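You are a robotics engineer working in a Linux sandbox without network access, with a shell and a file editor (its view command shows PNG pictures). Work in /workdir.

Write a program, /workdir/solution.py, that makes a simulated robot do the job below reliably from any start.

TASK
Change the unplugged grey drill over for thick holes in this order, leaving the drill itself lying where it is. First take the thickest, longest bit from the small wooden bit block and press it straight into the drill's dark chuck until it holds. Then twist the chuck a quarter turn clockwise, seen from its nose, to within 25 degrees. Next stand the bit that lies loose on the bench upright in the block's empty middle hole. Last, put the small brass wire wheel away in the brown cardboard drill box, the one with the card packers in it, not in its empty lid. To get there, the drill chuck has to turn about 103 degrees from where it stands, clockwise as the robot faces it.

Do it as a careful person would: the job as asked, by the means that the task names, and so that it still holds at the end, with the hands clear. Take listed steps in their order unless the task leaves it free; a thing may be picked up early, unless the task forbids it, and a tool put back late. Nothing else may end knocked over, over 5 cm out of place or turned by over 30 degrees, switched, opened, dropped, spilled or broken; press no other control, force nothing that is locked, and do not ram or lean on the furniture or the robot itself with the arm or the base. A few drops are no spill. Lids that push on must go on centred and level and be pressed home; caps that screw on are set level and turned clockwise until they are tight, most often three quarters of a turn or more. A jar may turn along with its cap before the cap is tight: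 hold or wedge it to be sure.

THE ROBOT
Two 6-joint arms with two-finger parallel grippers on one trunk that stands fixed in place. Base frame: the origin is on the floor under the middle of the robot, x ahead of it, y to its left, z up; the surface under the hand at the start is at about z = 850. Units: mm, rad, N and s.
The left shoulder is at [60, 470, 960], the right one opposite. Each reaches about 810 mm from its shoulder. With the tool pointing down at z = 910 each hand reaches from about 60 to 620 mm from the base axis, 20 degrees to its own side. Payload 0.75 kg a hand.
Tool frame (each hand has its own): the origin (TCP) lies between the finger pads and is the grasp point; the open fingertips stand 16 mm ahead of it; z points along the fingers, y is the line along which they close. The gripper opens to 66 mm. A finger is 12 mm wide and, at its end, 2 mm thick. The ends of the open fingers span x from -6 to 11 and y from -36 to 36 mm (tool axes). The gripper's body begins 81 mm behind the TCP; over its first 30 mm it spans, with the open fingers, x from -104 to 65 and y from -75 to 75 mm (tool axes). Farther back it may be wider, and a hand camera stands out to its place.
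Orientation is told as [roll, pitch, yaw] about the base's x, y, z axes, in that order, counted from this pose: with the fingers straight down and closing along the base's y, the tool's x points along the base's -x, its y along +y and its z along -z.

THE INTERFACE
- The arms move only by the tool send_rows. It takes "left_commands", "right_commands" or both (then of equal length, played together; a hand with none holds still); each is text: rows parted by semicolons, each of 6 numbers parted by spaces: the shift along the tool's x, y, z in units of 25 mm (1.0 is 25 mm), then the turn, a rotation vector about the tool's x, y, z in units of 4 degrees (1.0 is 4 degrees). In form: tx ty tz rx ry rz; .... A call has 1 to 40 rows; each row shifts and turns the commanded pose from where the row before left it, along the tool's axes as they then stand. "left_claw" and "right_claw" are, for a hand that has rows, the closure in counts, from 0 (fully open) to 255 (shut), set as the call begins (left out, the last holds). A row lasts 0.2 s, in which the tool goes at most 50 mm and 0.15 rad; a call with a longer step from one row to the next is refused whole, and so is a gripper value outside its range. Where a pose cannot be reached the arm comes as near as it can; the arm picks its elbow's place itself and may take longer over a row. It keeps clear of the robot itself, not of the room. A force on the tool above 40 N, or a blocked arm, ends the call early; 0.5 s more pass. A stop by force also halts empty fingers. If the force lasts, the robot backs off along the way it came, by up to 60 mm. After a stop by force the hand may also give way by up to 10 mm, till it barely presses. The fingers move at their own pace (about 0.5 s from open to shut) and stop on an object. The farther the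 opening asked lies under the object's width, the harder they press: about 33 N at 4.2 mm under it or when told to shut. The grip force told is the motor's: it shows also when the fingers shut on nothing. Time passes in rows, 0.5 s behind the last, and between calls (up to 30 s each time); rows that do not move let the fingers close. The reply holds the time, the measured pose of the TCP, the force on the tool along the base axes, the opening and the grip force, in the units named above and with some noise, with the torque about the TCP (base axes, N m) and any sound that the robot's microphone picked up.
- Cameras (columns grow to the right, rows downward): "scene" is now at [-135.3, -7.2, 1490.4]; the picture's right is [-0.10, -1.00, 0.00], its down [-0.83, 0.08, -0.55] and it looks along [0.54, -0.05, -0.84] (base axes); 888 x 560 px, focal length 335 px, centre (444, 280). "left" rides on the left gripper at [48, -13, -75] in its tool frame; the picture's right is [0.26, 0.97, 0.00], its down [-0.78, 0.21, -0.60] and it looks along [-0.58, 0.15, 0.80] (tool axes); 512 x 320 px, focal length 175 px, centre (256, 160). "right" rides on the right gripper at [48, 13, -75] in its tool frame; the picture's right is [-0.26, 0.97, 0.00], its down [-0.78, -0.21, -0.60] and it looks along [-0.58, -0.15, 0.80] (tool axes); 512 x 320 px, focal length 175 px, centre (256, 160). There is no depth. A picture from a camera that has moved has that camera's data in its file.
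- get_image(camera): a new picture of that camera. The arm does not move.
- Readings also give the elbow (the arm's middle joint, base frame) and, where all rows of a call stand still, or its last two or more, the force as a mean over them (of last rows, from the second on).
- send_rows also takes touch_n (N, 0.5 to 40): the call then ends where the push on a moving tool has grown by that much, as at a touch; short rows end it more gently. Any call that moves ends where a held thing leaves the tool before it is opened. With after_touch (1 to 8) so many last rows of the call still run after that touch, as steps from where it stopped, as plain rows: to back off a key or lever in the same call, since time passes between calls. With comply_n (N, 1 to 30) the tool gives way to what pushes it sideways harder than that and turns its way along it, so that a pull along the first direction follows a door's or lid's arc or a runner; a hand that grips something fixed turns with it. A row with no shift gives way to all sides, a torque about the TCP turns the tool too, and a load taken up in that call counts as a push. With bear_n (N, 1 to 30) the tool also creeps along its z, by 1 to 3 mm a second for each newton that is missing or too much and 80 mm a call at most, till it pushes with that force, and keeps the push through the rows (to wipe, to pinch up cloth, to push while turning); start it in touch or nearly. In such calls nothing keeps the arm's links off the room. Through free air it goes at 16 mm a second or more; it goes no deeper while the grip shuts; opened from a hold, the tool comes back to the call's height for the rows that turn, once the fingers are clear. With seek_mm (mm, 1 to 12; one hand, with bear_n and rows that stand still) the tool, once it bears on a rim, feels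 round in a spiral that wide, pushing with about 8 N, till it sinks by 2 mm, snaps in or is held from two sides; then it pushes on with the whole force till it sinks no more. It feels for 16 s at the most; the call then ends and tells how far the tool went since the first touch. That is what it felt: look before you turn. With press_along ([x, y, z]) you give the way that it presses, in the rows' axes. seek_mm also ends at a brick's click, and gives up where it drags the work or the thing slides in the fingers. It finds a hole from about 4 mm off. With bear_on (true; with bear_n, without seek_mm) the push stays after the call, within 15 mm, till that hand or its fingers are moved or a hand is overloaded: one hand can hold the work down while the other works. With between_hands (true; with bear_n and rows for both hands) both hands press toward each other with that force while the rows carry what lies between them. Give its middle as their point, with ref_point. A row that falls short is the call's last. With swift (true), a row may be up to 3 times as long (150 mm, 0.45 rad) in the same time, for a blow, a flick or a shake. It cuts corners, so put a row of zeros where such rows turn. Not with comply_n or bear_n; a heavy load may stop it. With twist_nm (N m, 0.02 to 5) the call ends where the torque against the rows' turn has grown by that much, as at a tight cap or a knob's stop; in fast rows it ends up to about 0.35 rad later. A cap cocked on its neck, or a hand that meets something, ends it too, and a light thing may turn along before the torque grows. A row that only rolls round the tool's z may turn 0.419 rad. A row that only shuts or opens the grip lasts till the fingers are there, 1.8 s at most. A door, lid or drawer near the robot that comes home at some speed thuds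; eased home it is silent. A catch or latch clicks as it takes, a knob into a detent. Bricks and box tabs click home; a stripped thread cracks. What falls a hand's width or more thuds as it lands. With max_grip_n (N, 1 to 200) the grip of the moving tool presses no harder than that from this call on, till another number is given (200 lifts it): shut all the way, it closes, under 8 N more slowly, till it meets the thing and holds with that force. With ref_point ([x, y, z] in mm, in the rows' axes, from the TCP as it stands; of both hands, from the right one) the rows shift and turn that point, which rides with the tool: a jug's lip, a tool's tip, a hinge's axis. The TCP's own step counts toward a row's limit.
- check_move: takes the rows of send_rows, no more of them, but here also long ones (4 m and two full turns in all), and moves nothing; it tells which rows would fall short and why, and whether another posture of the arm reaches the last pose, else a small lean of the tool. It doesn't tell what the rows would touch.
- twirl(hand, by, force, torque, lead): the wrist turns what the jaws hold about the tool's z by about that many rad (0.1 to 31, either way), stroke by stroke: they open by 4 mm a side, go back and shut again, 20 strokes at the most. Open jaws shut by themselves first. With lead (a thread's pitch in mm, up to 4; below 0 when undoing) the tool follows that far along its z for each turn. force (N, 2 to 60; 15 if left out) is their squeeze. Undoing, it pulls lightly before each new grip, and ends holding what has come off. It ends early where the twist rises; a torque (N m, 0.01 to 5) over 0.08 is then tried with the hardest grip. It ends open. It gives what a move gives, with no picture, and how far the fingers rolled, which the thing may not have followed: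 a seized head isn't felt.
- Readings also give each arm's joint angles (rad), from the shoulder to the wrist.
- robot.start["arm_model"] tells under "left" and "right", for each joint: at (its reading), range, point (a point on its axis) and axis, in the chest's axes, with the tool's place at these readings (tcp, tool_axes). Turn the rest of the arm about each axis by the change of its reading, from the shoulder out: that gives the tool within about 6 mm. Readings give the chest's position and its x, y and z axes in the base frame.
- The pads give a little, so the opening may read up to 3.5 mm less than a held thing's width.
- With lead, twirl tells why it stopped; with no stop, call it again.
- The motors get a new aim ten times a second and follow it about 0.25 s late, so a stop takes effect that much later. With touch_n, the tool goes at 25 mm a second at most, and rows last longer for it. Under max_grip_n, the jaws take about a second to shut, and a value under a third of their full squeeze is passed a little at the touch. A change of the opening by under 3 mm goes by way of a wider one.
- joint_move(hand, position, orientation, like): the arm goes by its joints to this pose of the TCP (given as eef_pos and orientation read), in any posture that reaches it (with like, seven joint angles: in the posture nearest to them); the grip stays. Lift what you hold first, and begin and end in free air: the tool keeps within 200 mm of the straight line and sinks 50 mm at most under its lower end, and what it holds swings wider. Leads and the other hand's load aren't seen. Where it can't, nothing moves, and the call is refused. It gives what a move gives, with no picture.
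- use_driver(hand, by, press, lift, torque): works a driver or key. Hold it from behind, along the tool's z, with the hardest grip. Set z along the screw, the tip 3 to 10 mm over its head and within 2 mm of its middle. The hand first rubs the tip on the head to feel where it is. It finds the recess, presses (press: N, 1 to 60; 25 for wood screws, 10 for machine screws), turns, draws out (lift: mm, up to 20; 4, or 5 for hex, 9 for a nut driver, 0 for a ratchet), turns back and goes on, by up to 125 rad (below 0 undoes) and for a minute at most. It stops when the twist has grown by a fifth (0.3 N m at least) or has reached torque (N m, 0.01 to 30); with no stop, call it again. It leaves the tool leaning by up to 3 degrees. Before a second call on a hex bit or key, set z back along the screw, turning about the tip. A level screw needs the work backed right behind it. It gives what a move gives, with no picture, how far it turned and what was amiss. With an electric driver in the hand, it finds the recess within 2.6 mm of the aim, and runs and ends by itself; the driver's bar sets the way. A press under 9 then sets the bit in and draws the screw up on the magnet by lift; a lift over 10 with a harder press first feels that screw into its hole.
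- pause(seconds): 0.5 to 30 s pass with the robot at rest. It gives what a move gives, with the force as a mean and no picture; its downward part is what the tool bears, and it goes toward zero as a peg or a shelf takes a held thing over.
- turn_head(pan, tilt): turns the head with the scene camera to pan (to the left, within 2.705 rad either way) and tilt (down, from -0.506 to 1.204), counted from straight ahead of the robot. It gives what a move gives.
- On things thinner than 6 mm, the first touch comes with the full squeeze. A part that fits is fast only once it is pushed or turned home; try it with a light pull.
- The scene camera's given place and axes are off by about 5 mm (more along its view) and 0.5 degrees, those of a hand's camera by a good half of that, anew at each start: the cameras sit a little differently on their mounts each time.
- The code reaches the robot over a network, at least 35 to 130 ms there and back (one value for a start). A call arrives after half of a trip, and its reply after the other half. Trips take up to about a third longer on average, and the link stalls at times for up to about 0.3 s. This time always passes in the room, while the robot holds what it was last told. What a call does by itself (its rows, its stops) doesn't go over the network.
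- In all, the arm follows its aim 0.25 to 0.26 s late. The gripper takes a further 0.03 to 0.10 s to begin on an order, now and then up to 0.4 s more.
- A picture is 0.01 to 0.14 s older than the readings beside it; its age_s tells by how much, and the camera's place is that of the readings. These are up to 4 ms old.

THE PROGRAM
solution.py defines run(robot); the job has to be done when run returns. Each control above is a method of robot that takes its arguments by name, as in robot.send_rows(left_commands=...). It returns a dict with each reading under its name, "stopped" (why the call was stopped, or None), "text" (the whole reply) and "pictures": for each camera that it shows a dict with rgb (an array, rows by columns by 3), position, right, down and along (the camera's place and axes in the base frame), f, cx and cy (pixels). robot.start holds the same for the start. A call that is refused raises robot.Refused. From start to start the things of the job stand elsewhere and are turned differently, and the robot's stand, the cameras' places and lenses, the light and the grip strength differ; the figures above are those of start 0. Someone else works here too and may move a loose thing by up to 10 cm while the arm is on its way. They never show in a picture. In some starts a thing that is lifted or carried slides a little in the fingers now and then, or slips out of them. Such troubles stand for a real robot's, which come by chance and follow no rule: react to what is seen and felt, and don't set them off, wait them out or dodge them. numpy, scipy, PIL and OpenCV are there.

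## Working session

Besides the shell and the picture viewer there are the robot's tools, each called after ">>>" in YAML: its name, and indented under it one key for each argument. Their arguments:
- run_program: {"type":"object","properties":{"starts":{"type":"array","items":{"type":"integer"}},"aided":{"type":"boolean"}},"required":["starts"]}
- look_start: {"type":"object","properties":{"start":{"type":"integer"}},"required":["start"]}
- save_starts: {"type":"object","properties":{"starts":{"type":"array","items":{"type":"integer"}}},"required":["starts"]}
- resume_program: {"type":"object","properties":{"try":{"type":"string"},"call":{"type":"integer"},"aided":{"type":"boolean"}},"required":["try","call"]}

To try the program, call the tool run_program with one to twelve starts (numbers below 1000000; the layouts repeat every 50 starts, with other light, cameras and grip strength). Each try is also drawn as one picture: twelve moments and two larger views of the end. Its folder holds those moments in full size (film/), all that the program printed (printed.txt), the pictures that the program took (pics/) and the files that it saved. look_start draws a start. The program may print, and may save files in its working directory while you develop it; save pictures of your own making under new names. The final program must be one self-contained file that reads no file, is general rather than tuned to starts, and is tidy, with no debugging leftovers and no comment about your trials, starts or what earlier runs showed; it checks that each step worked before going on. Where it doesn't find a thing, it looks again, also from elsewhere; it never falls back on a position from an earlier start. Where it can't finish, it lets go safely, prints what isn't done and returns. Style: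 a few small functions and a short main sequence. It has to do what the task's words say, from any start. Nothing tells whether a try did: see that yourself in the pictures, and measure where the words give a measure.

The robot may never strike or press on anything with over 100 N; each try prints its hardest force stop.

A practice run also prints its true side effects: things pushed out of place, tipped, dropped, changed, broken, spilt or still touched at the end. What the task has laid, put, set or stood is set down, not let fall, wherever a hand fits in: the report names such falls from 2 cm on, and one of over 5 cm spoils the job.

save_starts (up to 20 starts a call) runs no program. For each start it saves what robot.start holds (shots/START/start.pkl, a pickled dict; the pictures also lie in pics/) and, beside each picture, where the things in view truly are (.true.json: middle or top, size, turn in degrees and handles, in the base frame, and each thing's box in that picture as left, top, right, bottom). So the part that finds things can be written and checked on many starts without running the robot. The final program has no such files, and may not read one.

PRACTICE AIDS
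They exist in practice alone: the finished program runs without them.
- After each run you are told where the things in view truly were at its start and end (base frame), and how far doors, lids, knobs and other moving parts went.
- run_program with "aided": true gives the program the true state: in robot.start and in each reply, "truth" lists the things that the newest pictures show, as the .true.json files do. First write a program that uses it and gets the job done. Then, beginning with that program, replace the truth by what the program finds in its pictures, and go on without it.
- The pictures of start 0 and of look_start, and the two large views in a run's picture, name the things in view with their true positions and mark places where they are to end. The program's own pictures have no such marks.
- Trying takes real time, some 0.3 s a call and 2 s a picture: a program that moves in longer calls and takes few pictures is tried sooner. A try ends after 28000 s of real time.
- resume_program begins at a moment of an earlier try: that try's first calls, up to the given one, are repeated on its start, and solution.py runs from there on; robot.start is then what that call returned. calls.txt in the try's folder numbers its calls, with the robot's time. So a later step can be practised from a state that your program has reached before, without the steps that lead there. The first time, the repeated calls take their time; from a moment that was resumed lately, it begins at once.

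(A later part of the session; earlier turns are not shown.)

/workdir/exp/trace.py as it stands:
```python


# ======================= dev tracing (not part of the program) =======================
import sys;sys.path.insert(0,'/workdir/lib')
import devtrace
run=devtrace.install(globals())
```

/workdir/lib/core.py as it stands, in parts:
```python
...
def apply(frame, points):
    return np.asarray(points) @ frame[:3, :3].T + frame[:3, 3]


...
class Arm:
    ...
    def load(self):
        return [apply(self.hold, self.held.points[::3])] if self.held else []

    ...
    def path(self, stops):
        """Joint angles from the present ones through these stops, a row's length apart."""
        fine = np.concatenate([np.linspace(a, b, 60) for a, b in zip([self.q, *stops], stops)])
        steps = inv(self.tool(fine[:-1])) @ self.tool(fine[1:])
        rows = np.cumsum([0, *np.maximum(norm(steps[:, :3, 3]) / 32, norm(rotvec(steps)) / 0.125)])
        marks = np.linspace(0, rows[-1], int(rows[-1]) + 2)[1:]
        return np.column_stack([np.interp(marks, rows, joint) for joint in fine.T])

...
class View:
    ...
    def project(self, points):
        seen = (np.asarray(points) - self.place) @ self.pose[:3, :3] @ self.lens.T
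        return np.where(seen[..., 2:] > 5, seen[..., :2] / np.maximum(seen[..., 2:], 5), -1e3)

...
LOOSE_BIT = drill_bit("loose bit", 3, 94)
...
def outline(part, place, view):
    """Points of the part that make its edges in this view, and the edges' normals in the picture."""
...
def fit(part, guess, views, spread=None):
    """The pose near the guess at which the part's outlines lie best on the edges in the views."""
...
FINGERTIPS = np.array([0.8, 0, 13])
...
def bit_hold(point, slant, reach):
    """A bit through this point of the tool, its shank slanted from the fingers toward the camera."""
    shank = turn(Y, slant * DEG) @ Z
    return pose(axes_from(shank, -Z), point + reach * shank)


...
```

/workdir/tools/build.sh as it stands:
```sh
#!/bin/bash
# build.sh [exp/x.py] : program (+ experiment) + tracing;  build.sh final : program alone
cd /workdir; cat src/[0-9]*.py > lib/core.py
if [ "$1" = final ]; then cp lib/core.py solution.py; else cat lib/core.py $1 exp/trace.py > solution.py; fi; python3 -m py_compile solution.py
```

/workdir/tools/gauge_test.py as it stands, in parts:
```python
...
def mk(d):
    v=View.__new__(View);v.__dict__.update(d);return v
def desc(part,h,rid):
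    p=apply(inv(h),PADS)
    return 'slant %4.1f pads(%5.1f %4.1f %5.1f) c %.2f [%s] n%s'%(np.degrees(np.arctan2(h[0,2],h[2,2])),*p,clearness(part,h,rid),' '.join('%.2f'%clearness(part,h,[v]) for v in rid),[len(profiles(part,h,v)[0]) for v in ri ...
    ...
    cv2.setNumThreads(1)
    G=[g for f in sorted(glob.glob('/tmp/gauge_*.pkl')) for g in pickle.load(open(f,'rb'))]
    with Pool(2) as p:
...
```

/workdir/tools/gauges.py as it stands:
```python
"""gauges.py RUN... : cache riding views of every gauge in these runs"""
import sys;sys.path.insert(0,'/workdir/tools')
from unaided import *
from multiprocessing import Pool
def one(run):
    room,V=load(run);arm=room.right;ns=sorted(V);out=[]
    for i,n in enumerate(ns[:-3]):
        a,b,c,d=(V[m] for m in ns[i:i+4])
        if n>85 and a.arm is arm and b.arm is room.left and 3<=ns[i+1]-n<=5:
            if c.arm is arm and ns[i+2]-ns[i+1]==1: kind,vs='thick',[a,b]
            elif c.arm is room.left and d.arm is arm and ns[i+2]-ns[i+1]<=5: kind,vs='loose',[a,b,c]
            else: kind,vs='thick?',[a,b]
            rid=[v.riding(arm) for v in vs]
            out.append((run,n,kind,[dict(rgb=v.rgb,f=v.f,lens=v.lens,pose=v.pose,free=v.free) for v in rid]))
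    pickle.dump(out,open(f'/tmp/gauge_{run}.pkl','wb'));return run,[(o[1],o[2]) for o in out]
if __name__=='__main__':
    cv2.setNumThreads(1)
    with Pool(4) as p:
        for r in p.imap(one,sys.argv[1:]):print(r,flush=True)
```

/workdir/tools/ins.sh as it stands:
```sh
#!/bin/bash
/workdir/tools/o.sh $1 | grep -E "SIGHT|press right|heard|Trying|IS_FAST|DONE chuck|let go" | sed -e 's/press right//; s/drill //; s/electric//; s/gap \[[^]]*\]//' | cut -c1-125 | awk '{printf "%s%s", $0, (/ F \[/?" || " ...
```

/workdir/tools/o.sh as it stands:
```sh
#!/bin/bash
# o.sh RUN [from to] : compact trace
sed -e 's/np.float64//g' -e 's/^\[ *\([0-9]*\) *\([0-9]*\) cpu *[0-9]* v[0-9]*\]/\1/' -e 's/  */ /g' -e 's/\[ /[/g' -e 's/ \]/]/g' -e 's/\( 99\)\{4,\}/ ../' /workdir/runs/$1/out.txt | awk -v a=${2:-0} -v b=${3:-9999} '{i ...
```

```bash
cd /workdir && tools/ins.sh 049_start474 | cut -c1-220 | head -60; tools/ins.sh 049_start490 | cut -c1-220 | head -60
```

```text
87 SIGHT -20.4 [355 -66 874] 92.0 96  [485 -79 892] -21.0 9 trig -0.0
90 SIGHT -6.7 [355 -66 874] 92.0 96  [485 -79 892] -21.0 9 trig -0.0
94  [0. -0. 0.] at [353.4 -64.4 874.7]  F [1.9, 8.3, -7.9] thick [305 -46 877] -112.0 87 || 96 SIGHT 2.1 [358 -67 875] 100.0 96  [489 -69 893] -17.0 10 trig -0.0
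100 SIGHT -6.1 [358 -67 876] 102.0 95  [489 -72 894] -17.0 12 trig -0.0
112  [0. -0. 0.] at [354.8 -65.2 877.]  F [0.0, 1.3, -7.0] thick [305 -51 879] -107.0 86 || 121 IS_FAST False [4.7 9.98 -15.62]
Trying to press the thick bit into the chuck: the is no longer where it was
139 SIGHT -20.6 [364 -58 874] 97.0 96  [495 -54 891] -14.0 8 trig 0.0
142 SIGHT -6.3 [364 -58 874] 97.0 96  [495 -54 891] -14.0 8 trig 0.0
152  [0. -0. 0.] at [362.5 -56.9 874.6]  F [-5.5, -10.7, 4.4] thick [312 -44 877] -105.0 86 || 154 SIGHT 2.8 [367 -59 874] 102.0 96  [497 -46 891] -10.0 8 trig 1.4
155  [1. -0. 0.] at [365. -56.8 872.8]  F [3.8, 14.0, -4.5] thick [314 -47 873] -102.0 91 || 157 SIGHT 5.1 [367 -58 875] 104.0 96  [497 -47 892] -11.0 9 trig 0.7
158  [1. -0. 0.] at [367.7 -57.4 874.5]  F [2.2, 11.1, -2.2] thick [316 -48 871] -100.0 94 || 160 SIGHT 8.0 [367 -57 874] 100.0 96  [497 -45 890] -10.0 7 trig 0.9
161  [1. -0. 0.] at [370.5 -57.1 877.7]  F [-0.2, 1.1, 3.0] thick [320 -48 873] -101.0 92 || 163 SIGHT 10.8 [367 -57 875] 103.0 96  [497 -46 891] -11.0 8 trig 0.2
 [call 164 heard: snap]
164  [2. -0. 0.] at [372.1 -57.8 875.]  F [-3.8, -5.4, 3.2] thick [321 -48 870] -101.0 96 || 166 SIGHT 12.0 [367 -57 875] 103.0 96  [498 -47 891] -11.0 8 trig 0.2
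169 let go right [387 -59 876] 9.0  [498 -45 889] -11.0 6 twisted 0.0
190 let go right [366 -74 877] 9.0  [477 -76 888] -19.0 6 twisted 0.0
202 DONE chuck_thick_bit thick [302 -52 871] -109.0 95 [366 -74 877] 9.0 medium [316 -280 853] -90.0 90 drill [462 -232 865] 
88 SIGHT -23.8 [405 -15 874] 92.0 96  [535 -29 892] -21.0 9 trig -0.0
91 SIGHT -6.9 [405 -15 874] 92.0 96  [535 -29 892] -21.0 9 trig -0.0
97  [0. -0. 0.] at [403.7 -14.6 874.4]  F [0.1, 0.9, -8.1] thick [354 5 877] -113.0 87 || 99 SIGHT 1.7 [407 -16 875] 96.0 95  [537 -25 893] -19.0 10 trig -0.0
103 SIGHT -6.2 [407 -15 875] 94.0 96  [537 -24 892] -19.0 9 trig -0.0
116  [0. -0. 0.] at [400.3 -12.5 874.5]  F [-5.6, -4.2, 1.5] thick [350 6 878] -113.0 85 || 118 SIGHT -1.7 [408 -13 874] 90.0 96  [538 -22 890] -20.0 7 trig -0.0
122 SIGHT -7.1 [408 -13 874] 90.0 96  [538 -22 890] -20.0 7 trig -0.0
129  [0. -0. 0.] at [405.4 -11.5 873.7]  F [4.1, 20.5, -4.5] thick [355 7 876] -112.0 87 || 131 SIGHT 2.8 [408 -13 874] 90.0 96  [538 -22 890] -20.0 7 trig -0.0
132  [1. -0. 0.] at [405.8 -10.7 876.8]  F [-2.3, -2.3, 4.7] thick [356 8 877] -114.0 86 || 134 SIGHT 3.1 [408 -12 874] 89.0 96  [538 -22 890] -20.0 7 trig -0.0
135  [1. -0. 0.] at [406.9 -11.9 874.4]  F [-3.8, -13.6, 1.1] thick [357 7 871] -110.0 93 || 137 SIGHT 4.7 [407 -12 874] 89.0 96  [538 -22 890] -20.0 7 trig -0.0
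138  [1. -0. 0.] at [410.6 -13.8 875.5]  F [1.1, 4.2, 4.2] thick [361 5 870] -109.0 95 || 140 SIGHT 8.8 [407 -12 874] 89.0 96  [538 -22 890] -20.0 7 trig -0.0
141  [1. -1. 0.] at [414.1 -15.1 874.7]  F [2.0, 5.4, 3.3] thick [364 4 869] -107.0 96 || 143 SIGHT 12.3 [408 -12 874] 89.0 96  [538 -22 890] -20.0 7 trig -0.0
144  [2. -1. 0.] at [413.3 -14.9 874.4]  F [-4.0, 5.9, 2.5] thick [363 4 869] -107.0 96 || 146 SIGHT 11.3 [408 -12 874] 90.0 96  [538 -22 890] -20.0 7 trig -0.0
147  [3. -1. 0.] at [413.5 -14.9 874.5]  F [-8.3, -15.7, 2.5] thick [363 3 869] -106.0 96 || 149 SIGHT 11.5 [408 -12 874] 90.0 96  [538 -22 890] -20.0 7 trig -0.0
150  [4. -1. 0.] at [413.6 -14.7 874.6]  F [-9.6, -14.6, 3.7] thick [363 3 869] -106.0 96 || 152 SIGHT 11.4 [408 -13 874] 90.0 96  [538 -22 890] -20.0 7 trig -0.0
153  [5. -2. 1.] at [413.5 -15.2 874.5]  F [-10.5, -10.4, 4.1] thick [363 3 869] -106.0 96 || 155 SIGHT 11.3 [408 -13 874] 90.0 96  [538 -22 890] -20.0 7 trig -0.0
156  [5. -2. 1.] at [413.8 -14.9 874.3]  F [-12.3, -10.3, 2.8] thick [363 3 869] -106.0 96 || 158 SIGHT 11.2 [408 -13 874] 90.0 96  [538 -22 890] -19.0 7 trig -0.0
159  [6. -2. 1.] at [418.7 -19. 874.8]  F [-11.8, -14.1, 2.8] thick [368 -1 869] -105.0 96 || 161 SIGHT 11.6 [414 -16 874] 93.0 96  [544 -21 892] -18.0 9 trig -0.0
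168 IS_FAST True [0.19 0.26 12.61]
171 let go right [432 -27 877] 6.7  [543 -30 889] -20.0 7 twisted 0.0
177 DONE chuck_thick_bit thick [369 -4 870] -106.0 96 [432 -27 877] 6.7 medium [366 -230 853] -90.0 90 drill [530 -174 865] 9
```

```bash
cd /workdir && tools/build.sh final && wc -l solution.py && cp solution.py /tmp/sol_050.py && rm -rf /tmp/src_050 && cp -r src /tmp/src_050 && python3 -m pyflakes solution.py; grep -n "open(\|import " solution.py
```

```text
1542 solution.py
8:from copy import copy
9:from functools import cached_property, lru_cache
10:from itertools import product
12:import cv2
13:import numpy as np
14:from numpy.linalg import inv
15:from scipy import ndimage
16:from scipy.optimize import least_squares
17:from scipy.spatial import cKDTree
18:from scipy.spatial.transform import Rotation
python3.13: No module named pyflakes
```

>>> run_program:
  starts: [615,618,629,633,641,645,647]

```text
start 615: the program ran to its end; ended at 489 s after 309 calls; force stops 0; side effects: none; picture: runs/050_start615/film.png
truly, at the start (base frame, mm): drill chuck nose middle [355.0, 34.0, 874.0], turned 92.0 degrees; drill chuck middle [374.0, 27.0, 877.0], turned to 12.8 degrees (shut 0.0, open 360.0); medium drill bit middle [316.0, -180.0, 853.0], turned -90.0 degrees; bit block slot top [469.0, -205.0, 857.0], turned -172.0 degrees; wire wheel middle [266.0, 271.0, 874.0], turned 24.0 degrees; cardboard drill box top [619.0, 310.0, 853.0], turned -85.0 degrees; thick drill bit middle [427.0, -211.0, 911.0], turned -172.0 degrees; electric drill middle [485.0, 21.0, 892.0], turned -21.0 degrees; drill bit block middle [469.0, -205.0, 865.0], turned -172.0 degrees; thin drill bit middle [511.0, -199.0, 899.0], turned -172.0 degrees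; drill trigger middle [518.0, 22.0, 896.0], slid to -0.0 (shut 0.0, open 7.0); grey drill cord middle [547.0, 20.0, 911.0]; drill plug middle [567.0, -114.0, 872.0], turned -102.0 degrees
truly, at the end (base frame, mm): drill chuck nose middle [360.0, 32.0, 874.0], turned -106.0 degrees; drill chuck middle [379.0, 27.0, 877.0], turned to -84.0 degrees (shut 0.0, open 360.0); medium drill bit middle [467.0, -209.0, 905.0], turned 32.0 degrees; bit block slot top [467.0, -209.0, 857.0], turned -171.0 degrees; wire wheel middle [591.0, 292.0, 867.0], turned 113.0 degrees; cardboard drill box top [619.0, 310.0, 853.0], turned -85.0 degrees; cartridge fuse middle [384.0, -520.0, 857.0], turned -80.0 degrees; cartridge fuse middle [384.0, -595.0, 857.0], turned -105.0 degrees; gate battery middle [495.0, -640.0, 897.0], turned -87.0 degrees; wood chip middle [543.0, -395.0, 852.0], turned -120.0 degrees; drill bit block middle [467.0, -209.0, 865.0], turned -171.0 degrees; thin drill bit middle [509.0, -203.0, 899.0], turned -171.0 degrees; inner bench outlet switch middle [625.0, -595.0, 1033.0], turned to 0.0 degrees (shut 0.0, open 48.0); cardboard box lid middle [598.0, 565.0, 926.0], turned -85.0 degrees; timber batten middle [300.0, 820.0, 870.0], turned -88.0 degrees; cardboard drill box middle [619.0, 310.0, 887.0], turned -85.0 degrees
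truly, parts that move: drill chuck turns from 0 (shut) to 360 (open) degrees: 12.8 at the start, -84 to 13.2 on the way, -84 at the end; drill trigger slides from 0 (shut) to 7 (open) mm: -0 at the start, -0 to 2.3 on the way, -0 at the end; inner bench outlet switch turns from 0 (shut) to 48 (open) degrees: 0 at the start, 0 to 0 on the way, 0 at the end; blue charger black clamp lever turns from 0 (shut) to 28 (open) degrees: -0 at the start, -0 to -0 on the way, -0 at the end; blue charger red clamp lever turns from 0 (shut) to 28 (open) degrees: -0 at the start, -0 to -0 on the way, -0 at the end; outer bench outlet switch turns from 0 (shut) to 48 (open) degrees: 0 at the start, 0 to 0 on the way, 0 at the end; charge rate knob turns from 0 (shut) to 120 (open) degrees: 60 at the start, 60 to 60 on the way, 60 at the end; multimeter dial turns from 0 (shut) to 180 (open) degrees: 0 at the start, 0 to 0 on the way, 0 at the end
The job is done.

start 618: the program ran to its end; ended at 501 s after 297 calls; force stops 0; side effects: none; picture: runs/050_start618/film.png
truly, at the start (base frame, mm): drill chuck nose middle [367.0, 31.0, 883.0], turned 89.0 degrees; drill chuck middle [387.0, 31.0, 883.0], turned to 1.0 degrees (shut 0.0, open 360.0); medium drill bit middle [316.0, -180.0, 853.0], turned -90.0 degrees; bit block slot top [414.0, -76.0, 857.0], turned 13.0 degrees; wire wheel middle [257.0, 243.0, 874.0], turned -141.0 degrees; cardboard drill box top [619.0, 310.0, 853.0], turned -85.0 degrees; thin drill bit middle [373.0, -85.0, 899.0], turned 13.0 degrees; thick drill bit middle [455.0, -67.0, 911.0], turned 13.0 degrees; drill bit block middle [414.0, -76.0, 865.0], turned 13.0 degrees; electric drill middle [494.0, 64.0,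 877.0], turned -1.0 degrees; drill trigger middle [525.0, 76.0, 874.0], slid to -0.0 (shut 0.0, open 7.0); grey drill cord middle [535.0, -152.0, 893.0]; drill plug middle [584.0, -100.0, 871.0], turned -90.0 degrees; cardboard drill box middle [619.0, 310.0, 887.0], turned -85.0 degrees
truly, at the end (base frame, mm): drill chuck nose middle [367.0, 32.0, 884.0], turned -91.0 degrees; drill chuck middle [387.0, 32.0, 884.0], turned to -93.3 degrees (shut 0.0, open 360.0); medium drill bit middle [410.0, -81.0, 905.0], turned -165.0 degrees; bit block slot top [411.0, -80.0, 857.0], turned 13.0 degrees; wire wheel middle [578.0, 340.0, 868.0], turned -70.0 degrees; cardboard drill box top [619.0, 310.0, 853.0], turned -85.0 degrees; cartridge fuse middle [384.0, -520.0, 857.0], turned -80.0 degrees; cartridge fuse middle [384.0, -595.0, 857.0], turned -105.0 degrees; gate battery middle [495.0, -640.0, 897.0], turned -87.0 degrees; wood chip middle [543.0, -395.0, 852.0], turned -120.0 degrees; inner bench outlet switch middle [625.0, -595.0, 1033.0], turned to 0.0 degrees (shut 0.0, open 48.0); cardboard box lid middle [598.0, 565.0, 926.0], turned -85.0 degrees; thin drill bit middle [370.0, -89.0, 899.0], turned 12.0 degrees; timber batten middle [300.0, 820.0, 870.0], turned -88.0 degrees; cardboard drill box middle [619.0, 310.0, 887.0], turned -85.0 degrees; grey drill cord middle [535.0, -151.0, 892.0]
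truly, parts that move: drill chuck turns from 0 (shut) to 360 (open) degrees: 1 at the start, -93.3 to 1 on the way, -93.3 at the end; drill trigger slides from 0 (shut) to 7 (open) mm: -0 at the start, -0 to -0 on the way, -0 at the end; inner bench outlet switch turns from 0 (shut) to 48 (open) degrees: 0 at the start, 0 to 0 on the way, 0 at the end; multimeter dial turns from 0 (shut) to 180 (open) degrees: 0 at the start, 0 to 0 on the way, 0 at the end; blue charger black clamp lever turns from 0 (shut) to 28 (open) degrees: -0 at the start, -0 to -0 on the way, -0 at the end; outer bench outlet switch turns from 0 (shut) to 48 (open) degrees: 0 at the start, 0 to 0 on the way, 0 at the end; charge rate knob turns from 0 (shut) to 120 (open) degrees: 60 at the start, 60 to 60 on the way, 60 at the end
The job is done.

start 629: the program ran to its end; ended at 468 s after 285 calls; force stops 0; side effects: none; picture: runs/050_start629/film.png
truly, at the start (base frame, mm): drill chuck nose middle [367.0, 30.0, 883.0], turned 90.0 degrees; drill chuck middle [387.0, 30.0, 883.0], turned to 1.2 degrees (shut 0.0, open 360.0); medium drill bit middle [316.0, -180.0, 853.0], turned -90.0 degrees; bit block slot top [411.0, -246.0, 857.0], turned -169.0 degrees; wire wheel middle [282.0, 272.0, 874.0], turned 110.0 degrees; cardboard drill box top [619.0, 310.0, 853.0], turned -85.0 degrees; thick drill bit middle [370.0, -254.0, 911.0], turned -169.0 degrees; thin drill bit middle [452.0, -238.0, 899.0], turned -169.0 degrees; drill bit block middle [411.0, -246.0, 865.0], turned -169.0 degrees; electric drill middle [494.0, 64.0, 877.0], turned 0.0 degrees; drill trigger middle [525.0, 76.0, 874.0], slid to -0.0 (shut 0.0, open 7.0); grey drill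 cord middle [547.0, -175.0, 895.0]; drill plug middle [584.0, -100.0, 871.0], turned -89.0 degrees
truly, at the end (base frame, mm): drill chuck nose middle [367.0, 33.0, 884.0], turned -91.0 degrees; drill chuck middle [388.0, 32.0, 884.0], turned to -92.4 degrees (shut 0.0, open 360.0); medium drill bit middle [407.0, -250.0, 905.0], turned 33.0 degrees; bit block slot top [407.0, -251.0, 857.0], turned -169.0 degrees; wire wheel middle [575.0, 331.0, 867.0], turned 126.0 degrees; cardboard drill box top [619.0, 310.0, 853.0], turned -85.0 degrees; cartridge fuse middle [384.0, -520.0, 857.0], turned -80.0 degrees; cartridge fuse middle [384.0, -595.0, 857.0], turned -105.0 degrees; drill bit block middle [407.0, -251.0, 865.0], turned -169.0 degrees; thin drill bit middle [449.0, -242.0, 899.0], turned -169.0 degrees; gate battery middle [495.0, -640.0, 897.0], turned -87.0 degrees; wood chip middle [543.0, -395.0, 852.0], turned -120.0 degrees; inner bench outlet switch middle [625.0, -595.0, 1033.0], turned to 0.0 degrees (shut 0.0, open 48.0); cardboard box lid middle [598.0, 565.0, 926.0], turned -85.0 degrees; timber batten middle [300.0, 820.0, 870.0], turned -88.0 degrees; cardboard drill box middle [619.0, 310.0, 887.0], turned -85.0 degrees
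truly, parts that move: drill chuck turns from 0 (shut) to 360 (open) degrees: 1.2 at the start, -92.4 to 1.2 on the way, -92.4 at the end; drill trigger slides from 0 (shut) to 7 (open) mm: -0 at the start, -0 to -0 on the way, -0 at the end; inner bench outlet switch turns from 0 (shut) to 48 (open) degrees: 0 at the start, 0 to 0 on the way, 0 at the end; blue charger black clamp lever turns from 0 (shut) to 28 (open) degrees: -0 at the start, -0 to -0 on the way, -0 at the end; multimeter dial turns from 0 (shut) to 180 (open) degrees: 0 at the start, 0 to 0 on the way, 0 at the end
The job is done.

start 633: the program ran to its end; ended at 481 s after 309 calls; force stops 0; side effects: none; picture: runs/050_start633/film.png
truly, at the start (base frame, mm): drill chuck nose middle [417.0, -20.0, 883.0], turned 90.0 degrees; drill chuck middle [437.0, -20.0, 883.0], turned to 1.1 degrees (shut 0.0, open 360.0); medium drill bit middle [366.0, -230.0, 853.0], turned -90.0 degrees; bit block slot top [525.0, -384.0, 857.0], turned -78.0 degrees; wire wheel middle [392.0, 181.0, 874.0], turned -21.0 degrees; cardboard drill box top [669.0, 260.0, 853.0], turned -85.0 degrees; thin drill bit middle [516.0, -343.0, 899.0], turned -78.0 degrees; electric drill middle [544.0, 14.0, 877.0], turned 0.0 degrees; drill trigger middle [575.0, 26.0, 874.0], slid to -0.0 (shut 0.0, open 7.0); grey drill cord middle [623.0, -214.0, 902.0]; drill bit block middle [525.0, -384.0, 865.0], turned -78.0 degrees; thick drill bit middle [534.0, -425.0, 911.0], turned -78.0 degrees; drill plug middle [634.0, -150.0, 871.0], turned -89.0 degrees
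truly, at the end (base frame, mm): drill chuck nose middle [418.0, -20.0, 884.0], turned -90.0 degrees; drill chuck middle [438.0, -20.0, 884.0], turned to -95.8 degrees (shut 0.0, open 360.0); medium drill bit middle [387.0, -220.0, 853.0], turned -164.0 degrees; bit block slot top [526.0, -385.0, 857.0], turned -77.0 degrees; wire wheel middle [392.0, 181.0, 874.0], turned -21.0 degrees; cardboard drill box top [669.0, 260.0, 853.0], turned -85.0 degrees; cartridge fuse middle [434.0, -570.0, 857.0], turned -80.0 degrees; thin drill bit middle [516.0, -345.0, 899.0], turned -77.0 degrees; cartridge fuse middle [434.0, -645.0, 857.0], turned -105.0 degrees; drill bit block middle [526.0, -385.0, 865.0], turned -77.0 degrees; timber batten middle [350.0, 770.0, 870.0], turned -88.0 degrees; wood chip middle [593.0, -445.0, 852.0], turned -120.0 degrees; gate battery middle [545.0, -690.0, 897.0], turned -87.0 degrees; cardboard box lid middle [648.0, 515.0, 926.0], turned -85.0 degrees
truly, parts that move: drill chuck turns from 0 (shut) to 360 (open) degrees: 1.1 at the start, -95.8 to 1.1 on the way, -95.8 at the end; drill trigger slides from 0 (shut) to 7 (open) mm: -0 at the start, -0 to -0 on the way, -0 at the end; inner bench outlet switch turns from 0 (shut) to 48 (open) degrees: 0 at the start, 0 to 0 on the way, 0 at the end; blue charger black clamp lever turns from 0 (shut) to 28 (open) degrees: -0 at the start, -0 to -0 on the way, -0 at the end; multimeter dial turns from 0 (shut) to 180 (open) degrees: 0 at the start, 0 to 0 on the way, 0 at the end; blue charger red clamp lever turns from 0 (shut) to 28 (open) degrees: -0 at the start, -0 to -0 on the way, -0 at the end
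Trying to stand the loose bit in the block's middle hole: the loose bit is not to be made out in the hand
Trying to stand the loose bit in the block's middle hole: the loose bit is not to be made out in the hand
Trying to stand the loose bit in the block's middle hole: the loose bit is not to be made out in the hand
Trying to stand the loose bit in the block's middle hole: the loose bit is not to be made out in the hand
Trying to stand the loose bit in the block's middle hole: the loose bit is not to be made out in the hand
Trying to stand the loose bit in the block's middle hole: the loose bit is not to be made out in the hand
Trying to stand the loose bit in the block's middle hole: the loose bit is not to be made out in the hand
Trying to stand the loose bit in the block's middle hole: the loose bit has slid in the fingers
Not done: stand the loose bit in the block's middle hole; put the wire wheel in the drill box

start 641: the program ran to its end; ended at 469 s after 286 calls; force stops 0; side effects: none; picture: runs/050_start641/film.png
truly, at the start (base frame, mm): drill chuck nose middle [367.0, -20.0, 883.0], turned 90.0 degrees; drill chuck middle [387.0, -20.0, 883.0], turned to 1.1 degrees (shut 0.0, open 360.0); medium drill bit middle [316.0, -230.0, 853.0], turned -90.0 degrees; bit block slot top [366.0, -144.0, 857.0], turned 82.0 degrees; wire wheel middle [291.0, 56.0, 874.0], turned 175.0 degrees; cardboard drill box top [619.0, 260.0, 853.0], turned -85.0 degrees; thin drill bit middle [360.0, -186.0, 899.0], turned 82.0 degrees; thick drill bit middle [372.0, -102.0, 911.0], turned 82.0 degrees; drill bit block middle [366.0, -144.0, 865.0], turned 82.0 degrees; grey drill cord middle [533.0, -186.0, 889.0]; electric drill middle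 [494.0, 14.0, 877.0], turned 0.0 degrees; drill trigger middle [525.0, 26.0, 874.0], slid to -0.0 (shut 0.0, open 7.0); drill plug middle [584.0, -150.0, 871.0], turned -90.0 degrees; wood chip middle [543.0, -445.0, 852.0], turned -120.0 degrees; cardboard drill box middle [619.0, 260.0, 887.0], turned -85.0 degrees
truly, at the end (base frame, mm): drill chuck nose middle [367.0, -22.0, 884.0], turned -90.0 degrees; drill chuck middle [387.0, -22.0, 884.0], turned to -90.4 degrees (shut 0.0, open 360.0); medium drill bit middle [362.0, -148.0, 905.0], turned -15.0 degrees; bit block slot top [363.0, -149.0, 857.0], turned 82.0 degrees; wire wheel middle [603.0, 290.0, 867.0], turned 111.0 degrees; cardboard drill box top [619.0, 260.0, 853.0], turned -85.0 degrees; cartridge fuse middle [384.0, -570.0, 857.0], turned -80.0 degrees; cartridge fuse middle [384.0, -645.0, 857.0], turned -105.0 degrees; thin drill bit middle [357.0, -191.0, 899.0], turned 83.0 degrees; wood chip middle [543.0, -445.0, 852.0], turned -120.0 degrees; timber batten middle [300.0, 770.0, 870.0], turned -88.0 degrees; drill bit block middle [363.0, -149.0, 865.0], turned 82.0 degrees; gate battery middle [495.0, -690.0, 897.0], turned -87.0 degrees; cardboard box lid middle [598.0, 515.0, 926.0], turned -85.0 degrees; inner bench outlet switch middle [625.0, -645.0, 1033.0], turned to 0.0 degrees (shut 0.0, open 48.0); grey drill cord middle [533.0, -186.0, 888.0]
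truly, parts that move: drill chuck turns from 0 (shut) to 360 (open) degrees: 1.1 at the start, -90.4 to 1.3 on the way, -90.4 at the end; drill trigger slides from 0 (shut) to 7 (open) mm: -0 at the start, -0 to -0 on the way, -0 at the end; inner bench outlet switch turns from 0 (shut) to 48 (open) degrees: 0 at the start, 0 to 0 on the way, 0 at the end; blue charger black clamp lever turns from 0 (shut) to 28 (open) degrees: -0 at the start, -0 to -0 on the way, -0 at the end; multimeter dial turns from 0 (shut) to 180 (open) degrees: 0 at the start, 0 to 0 on the way, 0 at the end; charge rate knob turns from 0 (shut) to 120 (open) degrees: 60 at the start, 60 to 60 on the way, 60 at the end
The job is done.

start 645: the program ran to its end; ended at 530 s after 309 calls; force stops 0; side effects: none; picture: runs/050_start645/film.png
truly, at the start (base frame, mm): drill chuck nose middle [355.0, -66.0, 874.0], turned 92.0 degrees; drill chuck middle [374.0, -73.0, 877.0], turned to 12.8 degrees (shut 0.0, open 360.0); medium drill bit middle [316.0, -280.0, 853.0], turned -90.0 degrees; bit block slot top [450.0, -285.0, 857.0], turned -1.0 degrees; wire wheel middle [270.0, 2.0, 874.0], turned -11.0 degrees; cardboard drill box top [619.0, 210.0, 853.0], turned -85.0 degrees; thin drill bit middle [408.0, -284.0, 899.0], turned -1.0 degrees; thick drill bit middle [492.0, -286.0, 911.0], turned -1.0 degrees; drill bit block middle [450.0, -285.0, 865.0], turned -1.0 degrees; cardboard box lid middle [598.0, 465.0, 926.0], turned -85.0 degrees; electric drill middle [485.0, -79.0, 892.0], turned -21.0 degrees; drill plug middle [567.0, -214.0, 872.0], turned -102.0 degrees; marked pine block middle [490.0, 700.0, 867.0], turned -86.0 degrees;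 drill trigger middle [518.0, -78.0, 896.0], slid to -0.0 (shut 0.0, open 7.0); timber batten middle [300.0, 720.0, 870.0], turned -88.0 degrees; grey drill cord middle [547.0, -80.0, 911.0]
truly, at the end (base frame, mm): drill chuck nose middle [363.0, -68.0, 875.0], turned -110.0 degrees; drill chuck middle [383.0, -75.0, 877.0], turned to -85.3 degrees (shut 0.0, open 360.0); medium drill bit middle [451.0, -282.0, 905.0], turned -10.0 degrees; bit block slot top [451.0, -282.0, 857.0], turned -1.0 degrees; wire wheel middle [602.0, 240.0, 867.0], turned -82.0 degrees; cardboard drill box top [619.0, 210.0, 853.0], turned -85.0 degrees; thin drill bit middle [409.0, -282.0, 899.0], turned -1.0 degrees; cartridge fuse middle [384.0, -620.0, 857.0], turned -80.0 degrees; drill bit block middle [451.0, -282.0, 865.0], turned -1.0 degrees; timber batten middle [300.0, 720.0, 870.0], turned -88.0 degrees; cartridge fuse middle [384.0, -695.0, 857.0], turned -105.0 degrees; wood chip middle [543.0, -495.0, 852.0], turned -120.0 degrees; cardboard box lid middle [598.0, 465.0, 926.0], turned -85.0 degrees; marked pine block middle [490.0, 700.0, 867.0], turned -86.0 degrees; gate battery middle [495.0, -740.0, 897.0], turned -87.0 degrees
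truly, parts that move: drill chuck turns from 0 (shut) to 360 (open) degrees: 12.8 at the start, -85.3 to 15.3 on the way, -85.3 at the end; drill trigger slides from 0 (shut) to 7 (open) mm: -0 at the start, -0 to 1.9 on the way, -0 at the end; blue charger black clamp lever turns from 0 (shut) to 28 (open) degrees: -0 at the start, -0 to -0 on the way, -0 at the end; multimeter dial turns from 0 (shut) to 180 (open) degrees: 0 at the start, 0 to 0 on the way, 0 at the end; start key slides from 0 (shut) to 2 (open) mm: -0 at the start, -0 to -0 on the way, -0 at the end; charge rate knob turns from 0 (shut) to 120 (open) degrees: 60 at the start, 60 to 60 on the way, 60 at the end
Trying to stand the loose bit in the block's middle hole: the loose bit is no longer where it was
The job is done.

start 647: the program ran to its end; ended at 535 s after 338 calls; force stops 0; side effects: none; picture: runs/050_start647/film.png
truly, at the start (base frame, mm): drill chuck nose middle [356.0, -65.0, 874.0], turned 91.0 degrees; drill chuck middle [375.0, -73.0, 877.0], turned to 12.7 degrees (shut 0.0, open 360.0); medium drill bit middle [316.0, -280.0, 853.0], turned -90.0 degrees; bit block slot top [479.0, -200.0, 857.0], turned 136.0 degrees; wire wheel middle [341.0, 73.0, 874.0], turned 58.0 degrees; cardboard drill box top [619.0, 210.0, 853.0], turned -85.0 degrees; thick drill bit middle [447.0, -174.0, 911.0], turned 135.0 degrees; electric drill middle [486.0, -80.0, 892.0], turned -22.0 degrees; thin drill bit middle [508.0, -230.0, 899.0], turned 137.0 degrees; drill bit block middle [479.0, -200.0, 865.0], turned 136.0 degrees; drill trigger middle [519.0, -80.0, 896.0], slid to -0.0 (shut 0.0, open 7.0); grey drill cord middle [547.0, -81.0,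 911.0]; drill plug middle [566.0, -214.0, 872.0], turned -103.0 degrees; cardboard drill box middle [619.0, 210.0, 887.0], turned -85.0 degrees
truly, at the end (base frame, mm): drill chuck nose middle [369.0, -65.0, 875.0], turned -110.0 degrees; drill chuck middle [388.0, -72.0, 877.0], turned to -94.6 degrees (shut 0.0, open 360.0); medium drill bit middle [477.0, -206.0, 905.0], turned 57.0 degrees; bit block slot top [477.0, -205.0, 857.0], turned 136.0 degrees; wire wheel middle [601.0, 240.0, 867.0], turned -7.0 degrees; cardboard drill box top [619.0, 210.0, 853.0], turned -85.0 degrees; cartridge fuse middle [384.0, -620.0, 857.0], turned -80.0 degrees; timber batten middle [300.0, 720.0, 870.0], turned -88.0 degrees; cartridge fuse middle [384.0, -695.0, 857.0], turned -105.0 degrees; wood chip middle [543.0, -495.0, 852.0], turned -120.0 degrees; thin drill bit middle [507.0, -235.0, 899.0], turned 137.0 degrees; drill bit block middle [477.0, -205.0, 865.0], turned 136.0 degrees; cardboard box lid middle [598.0, 465.0, 926.0], turned -85.0 degrees; marked pine block middle [490.0, 700.0, 867.0], turned -86.0 degrees; gate battery middle [495.0, -740.0, 897.0], turned -87.0 degrees
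truly, parts that move: drill chuck turns from 0 (shut) to 360 (open) degrees: 12.7 at the start, -94.6 to 14.1 on the way, -94.6 at the end; drill trigger slides from 0 (shut) to 7 (open) mm: -0 at the start, -0 to 2.7 on the way, -0 at the end; blue charger black clamp lever turns from 0 (shut) to 28 (open) degrees: -0 at the start, -0 to -0 on the way, -0 at the end; multimeter dial turns from 0 (shut) to 180 (open) degrees: 0 at the start, 0 to 0 on the way, 0 at the end; charge rate knob turns from 0 (shut) to 120 (open) degrees: 60 at the start, 60 to 60 on the way, 60 at the end
Trying to press the thick bit into the chuck: the thick bit does not go home in the chuck
The job is done.
```

```bash
cd /workdir && sed -i "s/elif c.arm is room.left and d.arm is arm and/elif c.arm is room.left and/" tools/gauges.py && export OMP_NUM_THREADS=1 OPENBLAS_NUM_THREADS=1 && timeout 560 python3 tools/gauges.py $(ls runs | grep -E '^050_') && sed -i "s#glob.glob('/tmp/gauge_\*.pkl')#glob.glob('/tmp/gauge_%s*.pkl'%sys.argv[1])#" tools/gauge_test.py && python3 tools/gauge_test.py 050
```

```text
('050_start615', [(101, 'thick'), (244, 'loose')])
('050_start618', [(102, 'thick'), (226, 'loose')])
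('050_start629', [(99, 'thick'), (218, 'loose')])
('050_start633', [(100, 'thick'), (221, 'loose'), (232, 'loose'), (243, 'loose'), (254, 'loose'), (265, 'loose'), (276, 'loose'), (286, 'loose'), (297, 'loose')])
('050_start641', [(100, 'thick'), (220, 'loose')])
('050_start645', [(129, 'thick'), (248, 'loose')])
('050_start647', [(101, 'thick'), (165, 'thick'), (278, 'loose')])
050_start615 101 thick
     0 slant 58.2 pads( -1.2 -0.5 -54.2) c 0.54 [0.61 0.42] n[78, 71] *
    20 slant 71.2 pads(  4.3  0.1 -51.0) c 0.39 [0.61 0.07] n[79, 61] 
   -20 slant 41.2 pads( -7.8 -1.2 -53.8) c 0.30 [0.52 0.07] n[71, 73] 
050_start615 244 loose
     0 slant 50.2 pads(  9.0 -1.0 -59.0) c 0.68 [0.62 0.71 0.61] n[62, 48, 58] *
   -30 slant 33.2 pads(  2.5 -1.6 -63.1) c 0.28 [0.56 0.05 0.17] n[53, 52, 59] 
   -40 slant 12.3 pads( -4.5 -1.6 -59.4) c 0.14 [0.52 -0.03 0.02] n[34, 51, 55] 
050_start618 102 thick
     0 slant 52.8 pads(  0.1 -0.3 -56.8) c 0.48 [0.35 0.63] n[102, 67] *
    20 slant 57.8 pads(  2.4  0.0 -55.2) c 0.38 [0.34 0.42] n[102, 66] 
   -40 slant 15.9 pads(  1.7  2.8 -49.1) c 0.31 [0.31 0.00] n[95, 0] 
050_start618 226 loose
     0 slant 49.6 pads(  7.1  0.0 -59.3) c 0.64 [0.65 0.63 0.49] n[85, 59, 38] *
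   -40 slant 23.1 pads( 21.8  1.5 -68.0) c 0.24 [0.60 0.00 -0.08] n[43, 0, 54] 
   -30 slant 18.5 pads( -4.8 -1.5 -61.4) c 0.22 [0.62 -0.01 -0.05] n[59, 58, 42] 
050_start629 99 thick
     0 slant 52.5 pads( -0.3  0.0 -52.6) c 0.77 [0.80 0.66] n[73, 53] *
    20 slant 69.0 pads(  7.0  1.3 -63.8) c 0.34 [0.50 0.09] n[102, 68] 
   -40 slant 12.2 pads( -8.9  1.4 -52.1) c 0.25 [0.55 -0.04] n[48, 53] 
050_start629 218 loose
     0 slant 69.8 pads(  8.3  0.5 -45.5) c 0.61 [0.69 0.69 0.27] n[64, 52, 44] *
    20 slant 70.1 pads(  8.3  0.6 -55.1) c 0.45 [0.47 0.56 0.18] n[82, 64, 48] 
   -10 slant 40.2 pads( -6.4 -1.4 -51.1) c 0.26 [0.57 0.01 0.03] n[63, 56, 30] 
050_start633 100 thick
     0 slant 51.8 pads( -0.8 -0.5 -53.4) c 0.66 [0.59 0.70] n[69, 55] *
    10 slant 52.6 pads( -0.4 -0.5 -70.9) c 0.38 [0.38 0.35] n[96, 71] 
   -20 slant 38.1 pads( -4.7 -0.7 -50.4) c 0.34 [0.47 0.14] n[59, 50] 
050_start633 221 loose
     0 slant 70.0 pads(  6.9 -0.2 -54.5) c 0.38 [0.34 0.54 0.13] n[77, 67, 45] *
   -10 slant 38.6 pads( -3.1 -1.4 -62.8) c 0.07 [0.17 0.04 -0.06] n[70, 60, 44] 
   -20 slant 18.7 pads( -9.5 -2.4 -57.4) c 0.05 [0.18 0.01 -0.05] n[51, 62, 39] 
050_start633 232 loose
     0 slant 53.2 pads(  1.2 -1.1 -60.6) c 0.17 [0.34 0.03 0.02] n[75, 52, 40] 
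    20 slant 70.6 pads(  7.7 -0.2 -53.6) c 0.37 [0.34 0.48 0.17] n[77, 70, 43] *
   -10 slant 40.4 pads( -2.2 -2.4 -61.3) c 0.11 [0.25 0.04 -0.05] n[67, 51, 41] 
050_start633 243 loose
     0 slant 57.4 pads(  3.1 -0.6 -58.4) c 0.22 [0.40 0.11 0.01] n[76, 60, 37] 
    20 slant 70.5 pads(  8.0  0.1 -53.6) c 0.39 [0.40 0.48 0.17] n[76, 71, 47] *
   -10 slant 39.6 pads( -3.8 -1.6 -54.6) c 0.22 [0.46 0.05 -0.01] n[61, 45, 33] 
050_start633 254 loose
     0 slant 71.3 pads(  7.5  0.3 -53.3) c 0.43 [0.36 0.58 0.20] n[76, 79, 44] *
   -10 slant 45.7 pads( -0.8 -3.5 -66.3) c 0.14 [0.25 0.10 -0.01] n[83, 63, 46] 
   -20 slant 24.0 pads( -7.7 -2.2 -68.3) c 0.06 [0.16 0.02 -0.02] n[59, 70, 50] 
050_start633 265 loose
     0 slant 53.0 pads(  1.2 -0.9 -59.4) c 0.15 [0.27 0.05 0.02] n[74, 50, 38] 
    20 slant 70.5 pads(  7.6 -0.5 -44.8) c 0.43 [0.33 0.64 0.18] n[61, 66, 43] *
    10 slant 70.3 pads(  7.5 -0.2 -52.6) c 0.36 [0.27 0.52 0.21] n[75, 68, 45] 
050_start633 276 loose
     0 slant 53.4 pads(  0.7 -0.8 -59.6) c 0.23 [0.41 0.06 0.05] n[75, 51, 38] 
    20 slant 71.2 pads(  7.8  0.2 -53.2) c 0.37 [0.34 0.51 0.17] n[77, 66, 47] *
   -10 slant 43.4 pads( -3.6 -1.5 -65.4) c 0.20 [0.43 0.02 -0.01] n[76, 57, 45] 
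050_start633 286 loose
     0 slant 53.5 pads(  1.8 -0.9 -60.0) c 0.19 [0.38 0.04 0.00] n[74, 54, 37] 
    20 slant 70.3 pads(  7.7 -0.1 -53.3) c 0.40 [0.37 0.50 0.22] n[76, 70, 43] *
   -10 slant 36.1 pads( -6.5 -2.1 -60.9) c 0.07 [0.16 0.00 0.00] n[70, 51, 42] 
050_start633 297 loose
     0 slant 51.4 pads( -1.9 -1.5 -58.8) c 0.17 [0.30 0.03 0.08] n[75, 51, 38] 
    20 slant 70.3 pads(  7.4 -0.2 -53.2) c 0.38 [0.35 0.47 0.23] n[73, 69, 44] *
   -10 slant 32.2 pads(-10.0 -1.4 -60.3) c 0.09 [0.19 0.01 0.03] n[66, 55, 44] 
050_start641 100 thick
     0 slant 53.5 pads(  1.3  0.9 -56.9) c 0.45 [0.37 0.53] n[74, 46] 
    10 slant 51.3 pads( -0.5  0.5 -69.1) c 0.61 [0.46 0.77] n[91, 64] *
   -20 slant 37.7 pads( -2.1  0.9 -48.8) c 0.41 [0.40 0.38] n[52, 32] 
050_start641 220 loose
     0 slant 49.7 pads(  6.6  0.1 -58.9) c 0.76 [0.53 0.97 0.70] n[64, 60, 65] *
    20 slant 49.9 pads(  6.8 -0.1 -70.0) c 0.61 [0.43 0.73 0.60] n[79, 72, 75] 
   -40 slant 14.6 pads( 15.6  4.9 -64.7) c 0.30 [0.45 0.40 -0.01] n[21, 4, 21] 
050_start645 129 thick
     0 slant 57.1 pads( -1.2  0.3 -53.9) c 0.67 [0.71 0.55] n[102, 57] *
   -20 slant 39.1 pads( -8.6 -0.6 -61.7) c 0.42 [0.65 0.06] n[101, 69] 
    20 slant 70.8 pads(  5.4  1.3 -62.3) c 0.40 [0.55 0.15] n[110, 70] 
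050_start645 248 loose
     0 slant 69.9 pads(  9.0  0.3 -58.2) c 0.40 [0.48 0.45 0.15] n[86, 63, 51] *
   -10 slant 44.6 pads(  1.1 -0.7 -50.9) c 0.33 [0.69 0.06 -0.05] n[68, 55, 29] 
   -20 slant 29.6 pads( -3.8 -1.4 -63.4) c 0.24 [0.68 -0.00 -0.02] n[59, 68, 43] 
050_start647 101 thick
     0 slant 58.4 pads( -0.0 -0.3 -53.6) c 0.48 [0.45 0.49] n[97, 68] *
   -40 slant 16.3 pads( -3.5  2.2 -50.0) c 0.33 [0.51 -0.06] n[89, 44] 
   -30 slant 29.9 pads( -3.7 -0.7 -58.2) c 0.26 [0.44 -0.01] n[75, 53] 
050_start647 165 thick
     0 slant 47.9 pads( -0.9 -0.4 -53.6) c 0.48 [0.38 0.62] n[89, 47] *
    20 slant 75.2 pads( -9.7 -1.1 -54.9) c 0.28 [0.24 0.35] n[121, 59] 
    10 slant 69.1 pads(  1.6  0.5 -56.8) c 0.27 [0.35 0.14] n[104, 70] 
050_start647 278 loose
     0 slant 49.8 pads(  8.7 -0.0 -59.1) c 0.59 [0.42 0.73 0.54] n[78, 64, 41] *
    20 slant 49.8 pads(  8.7 -0.1 -70.9) c 0.45 [0.33 0.57 0.38] n[85, 79, 57] 
   -30 slant 23.8 pads( -0.5 -1.3 -58.5) c 0.21 [0.50 0.02 0.03] n[58, 54, 43] 
```

```bash
cd /workdir && python3 - <<'E'
import sys;sys.path.insert(0,'/workdir/tools')
from gauge_test import *
im=[]
for run,k in (('050_start633',1),('050_start645',1)):
    g=pickle.load(open(f'/tmp/gauge_{run}.pkl','rb'))[k];rid=[mk(d) for d in g[3]];h=bit_hold(FINGERTIPS,70,45)
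    for sp in (5,2,8,.04,.1,0),(1,1,2,.02,.02,0):h=fit(LOOSE_BIT,h,rid,sp)
    print(desc(LOOSE_BIT,h,rid));row=[]
    for v in rid:
        a=np.uint8(255*(v.rgb[...,::-1]/255)**.7).copy();a[v.free<.5,0]=120
        for p in v.project(apply(h,outline(LOOSE_BIT,h,v)[0]))[::3]:cv2.circle(a,tuple(np.int32(p.round()).tolist()),0,(0,255,0))
        row.append(a)
    im.append(np.hstack(row))
cv2.imwrite('/tmp/m.png',np.vstack(im))
E
```

```text
slant 70.3 pads(  7.1 -0.8 -44.9) c 0.46 [0.36 0.71 0.14] n[61, 54, 38]
slant 70.2 pads(  9.1  0.5 -43.2) c 0.64 [0.77 0.68 0.30] n[63, 47, 46]
```

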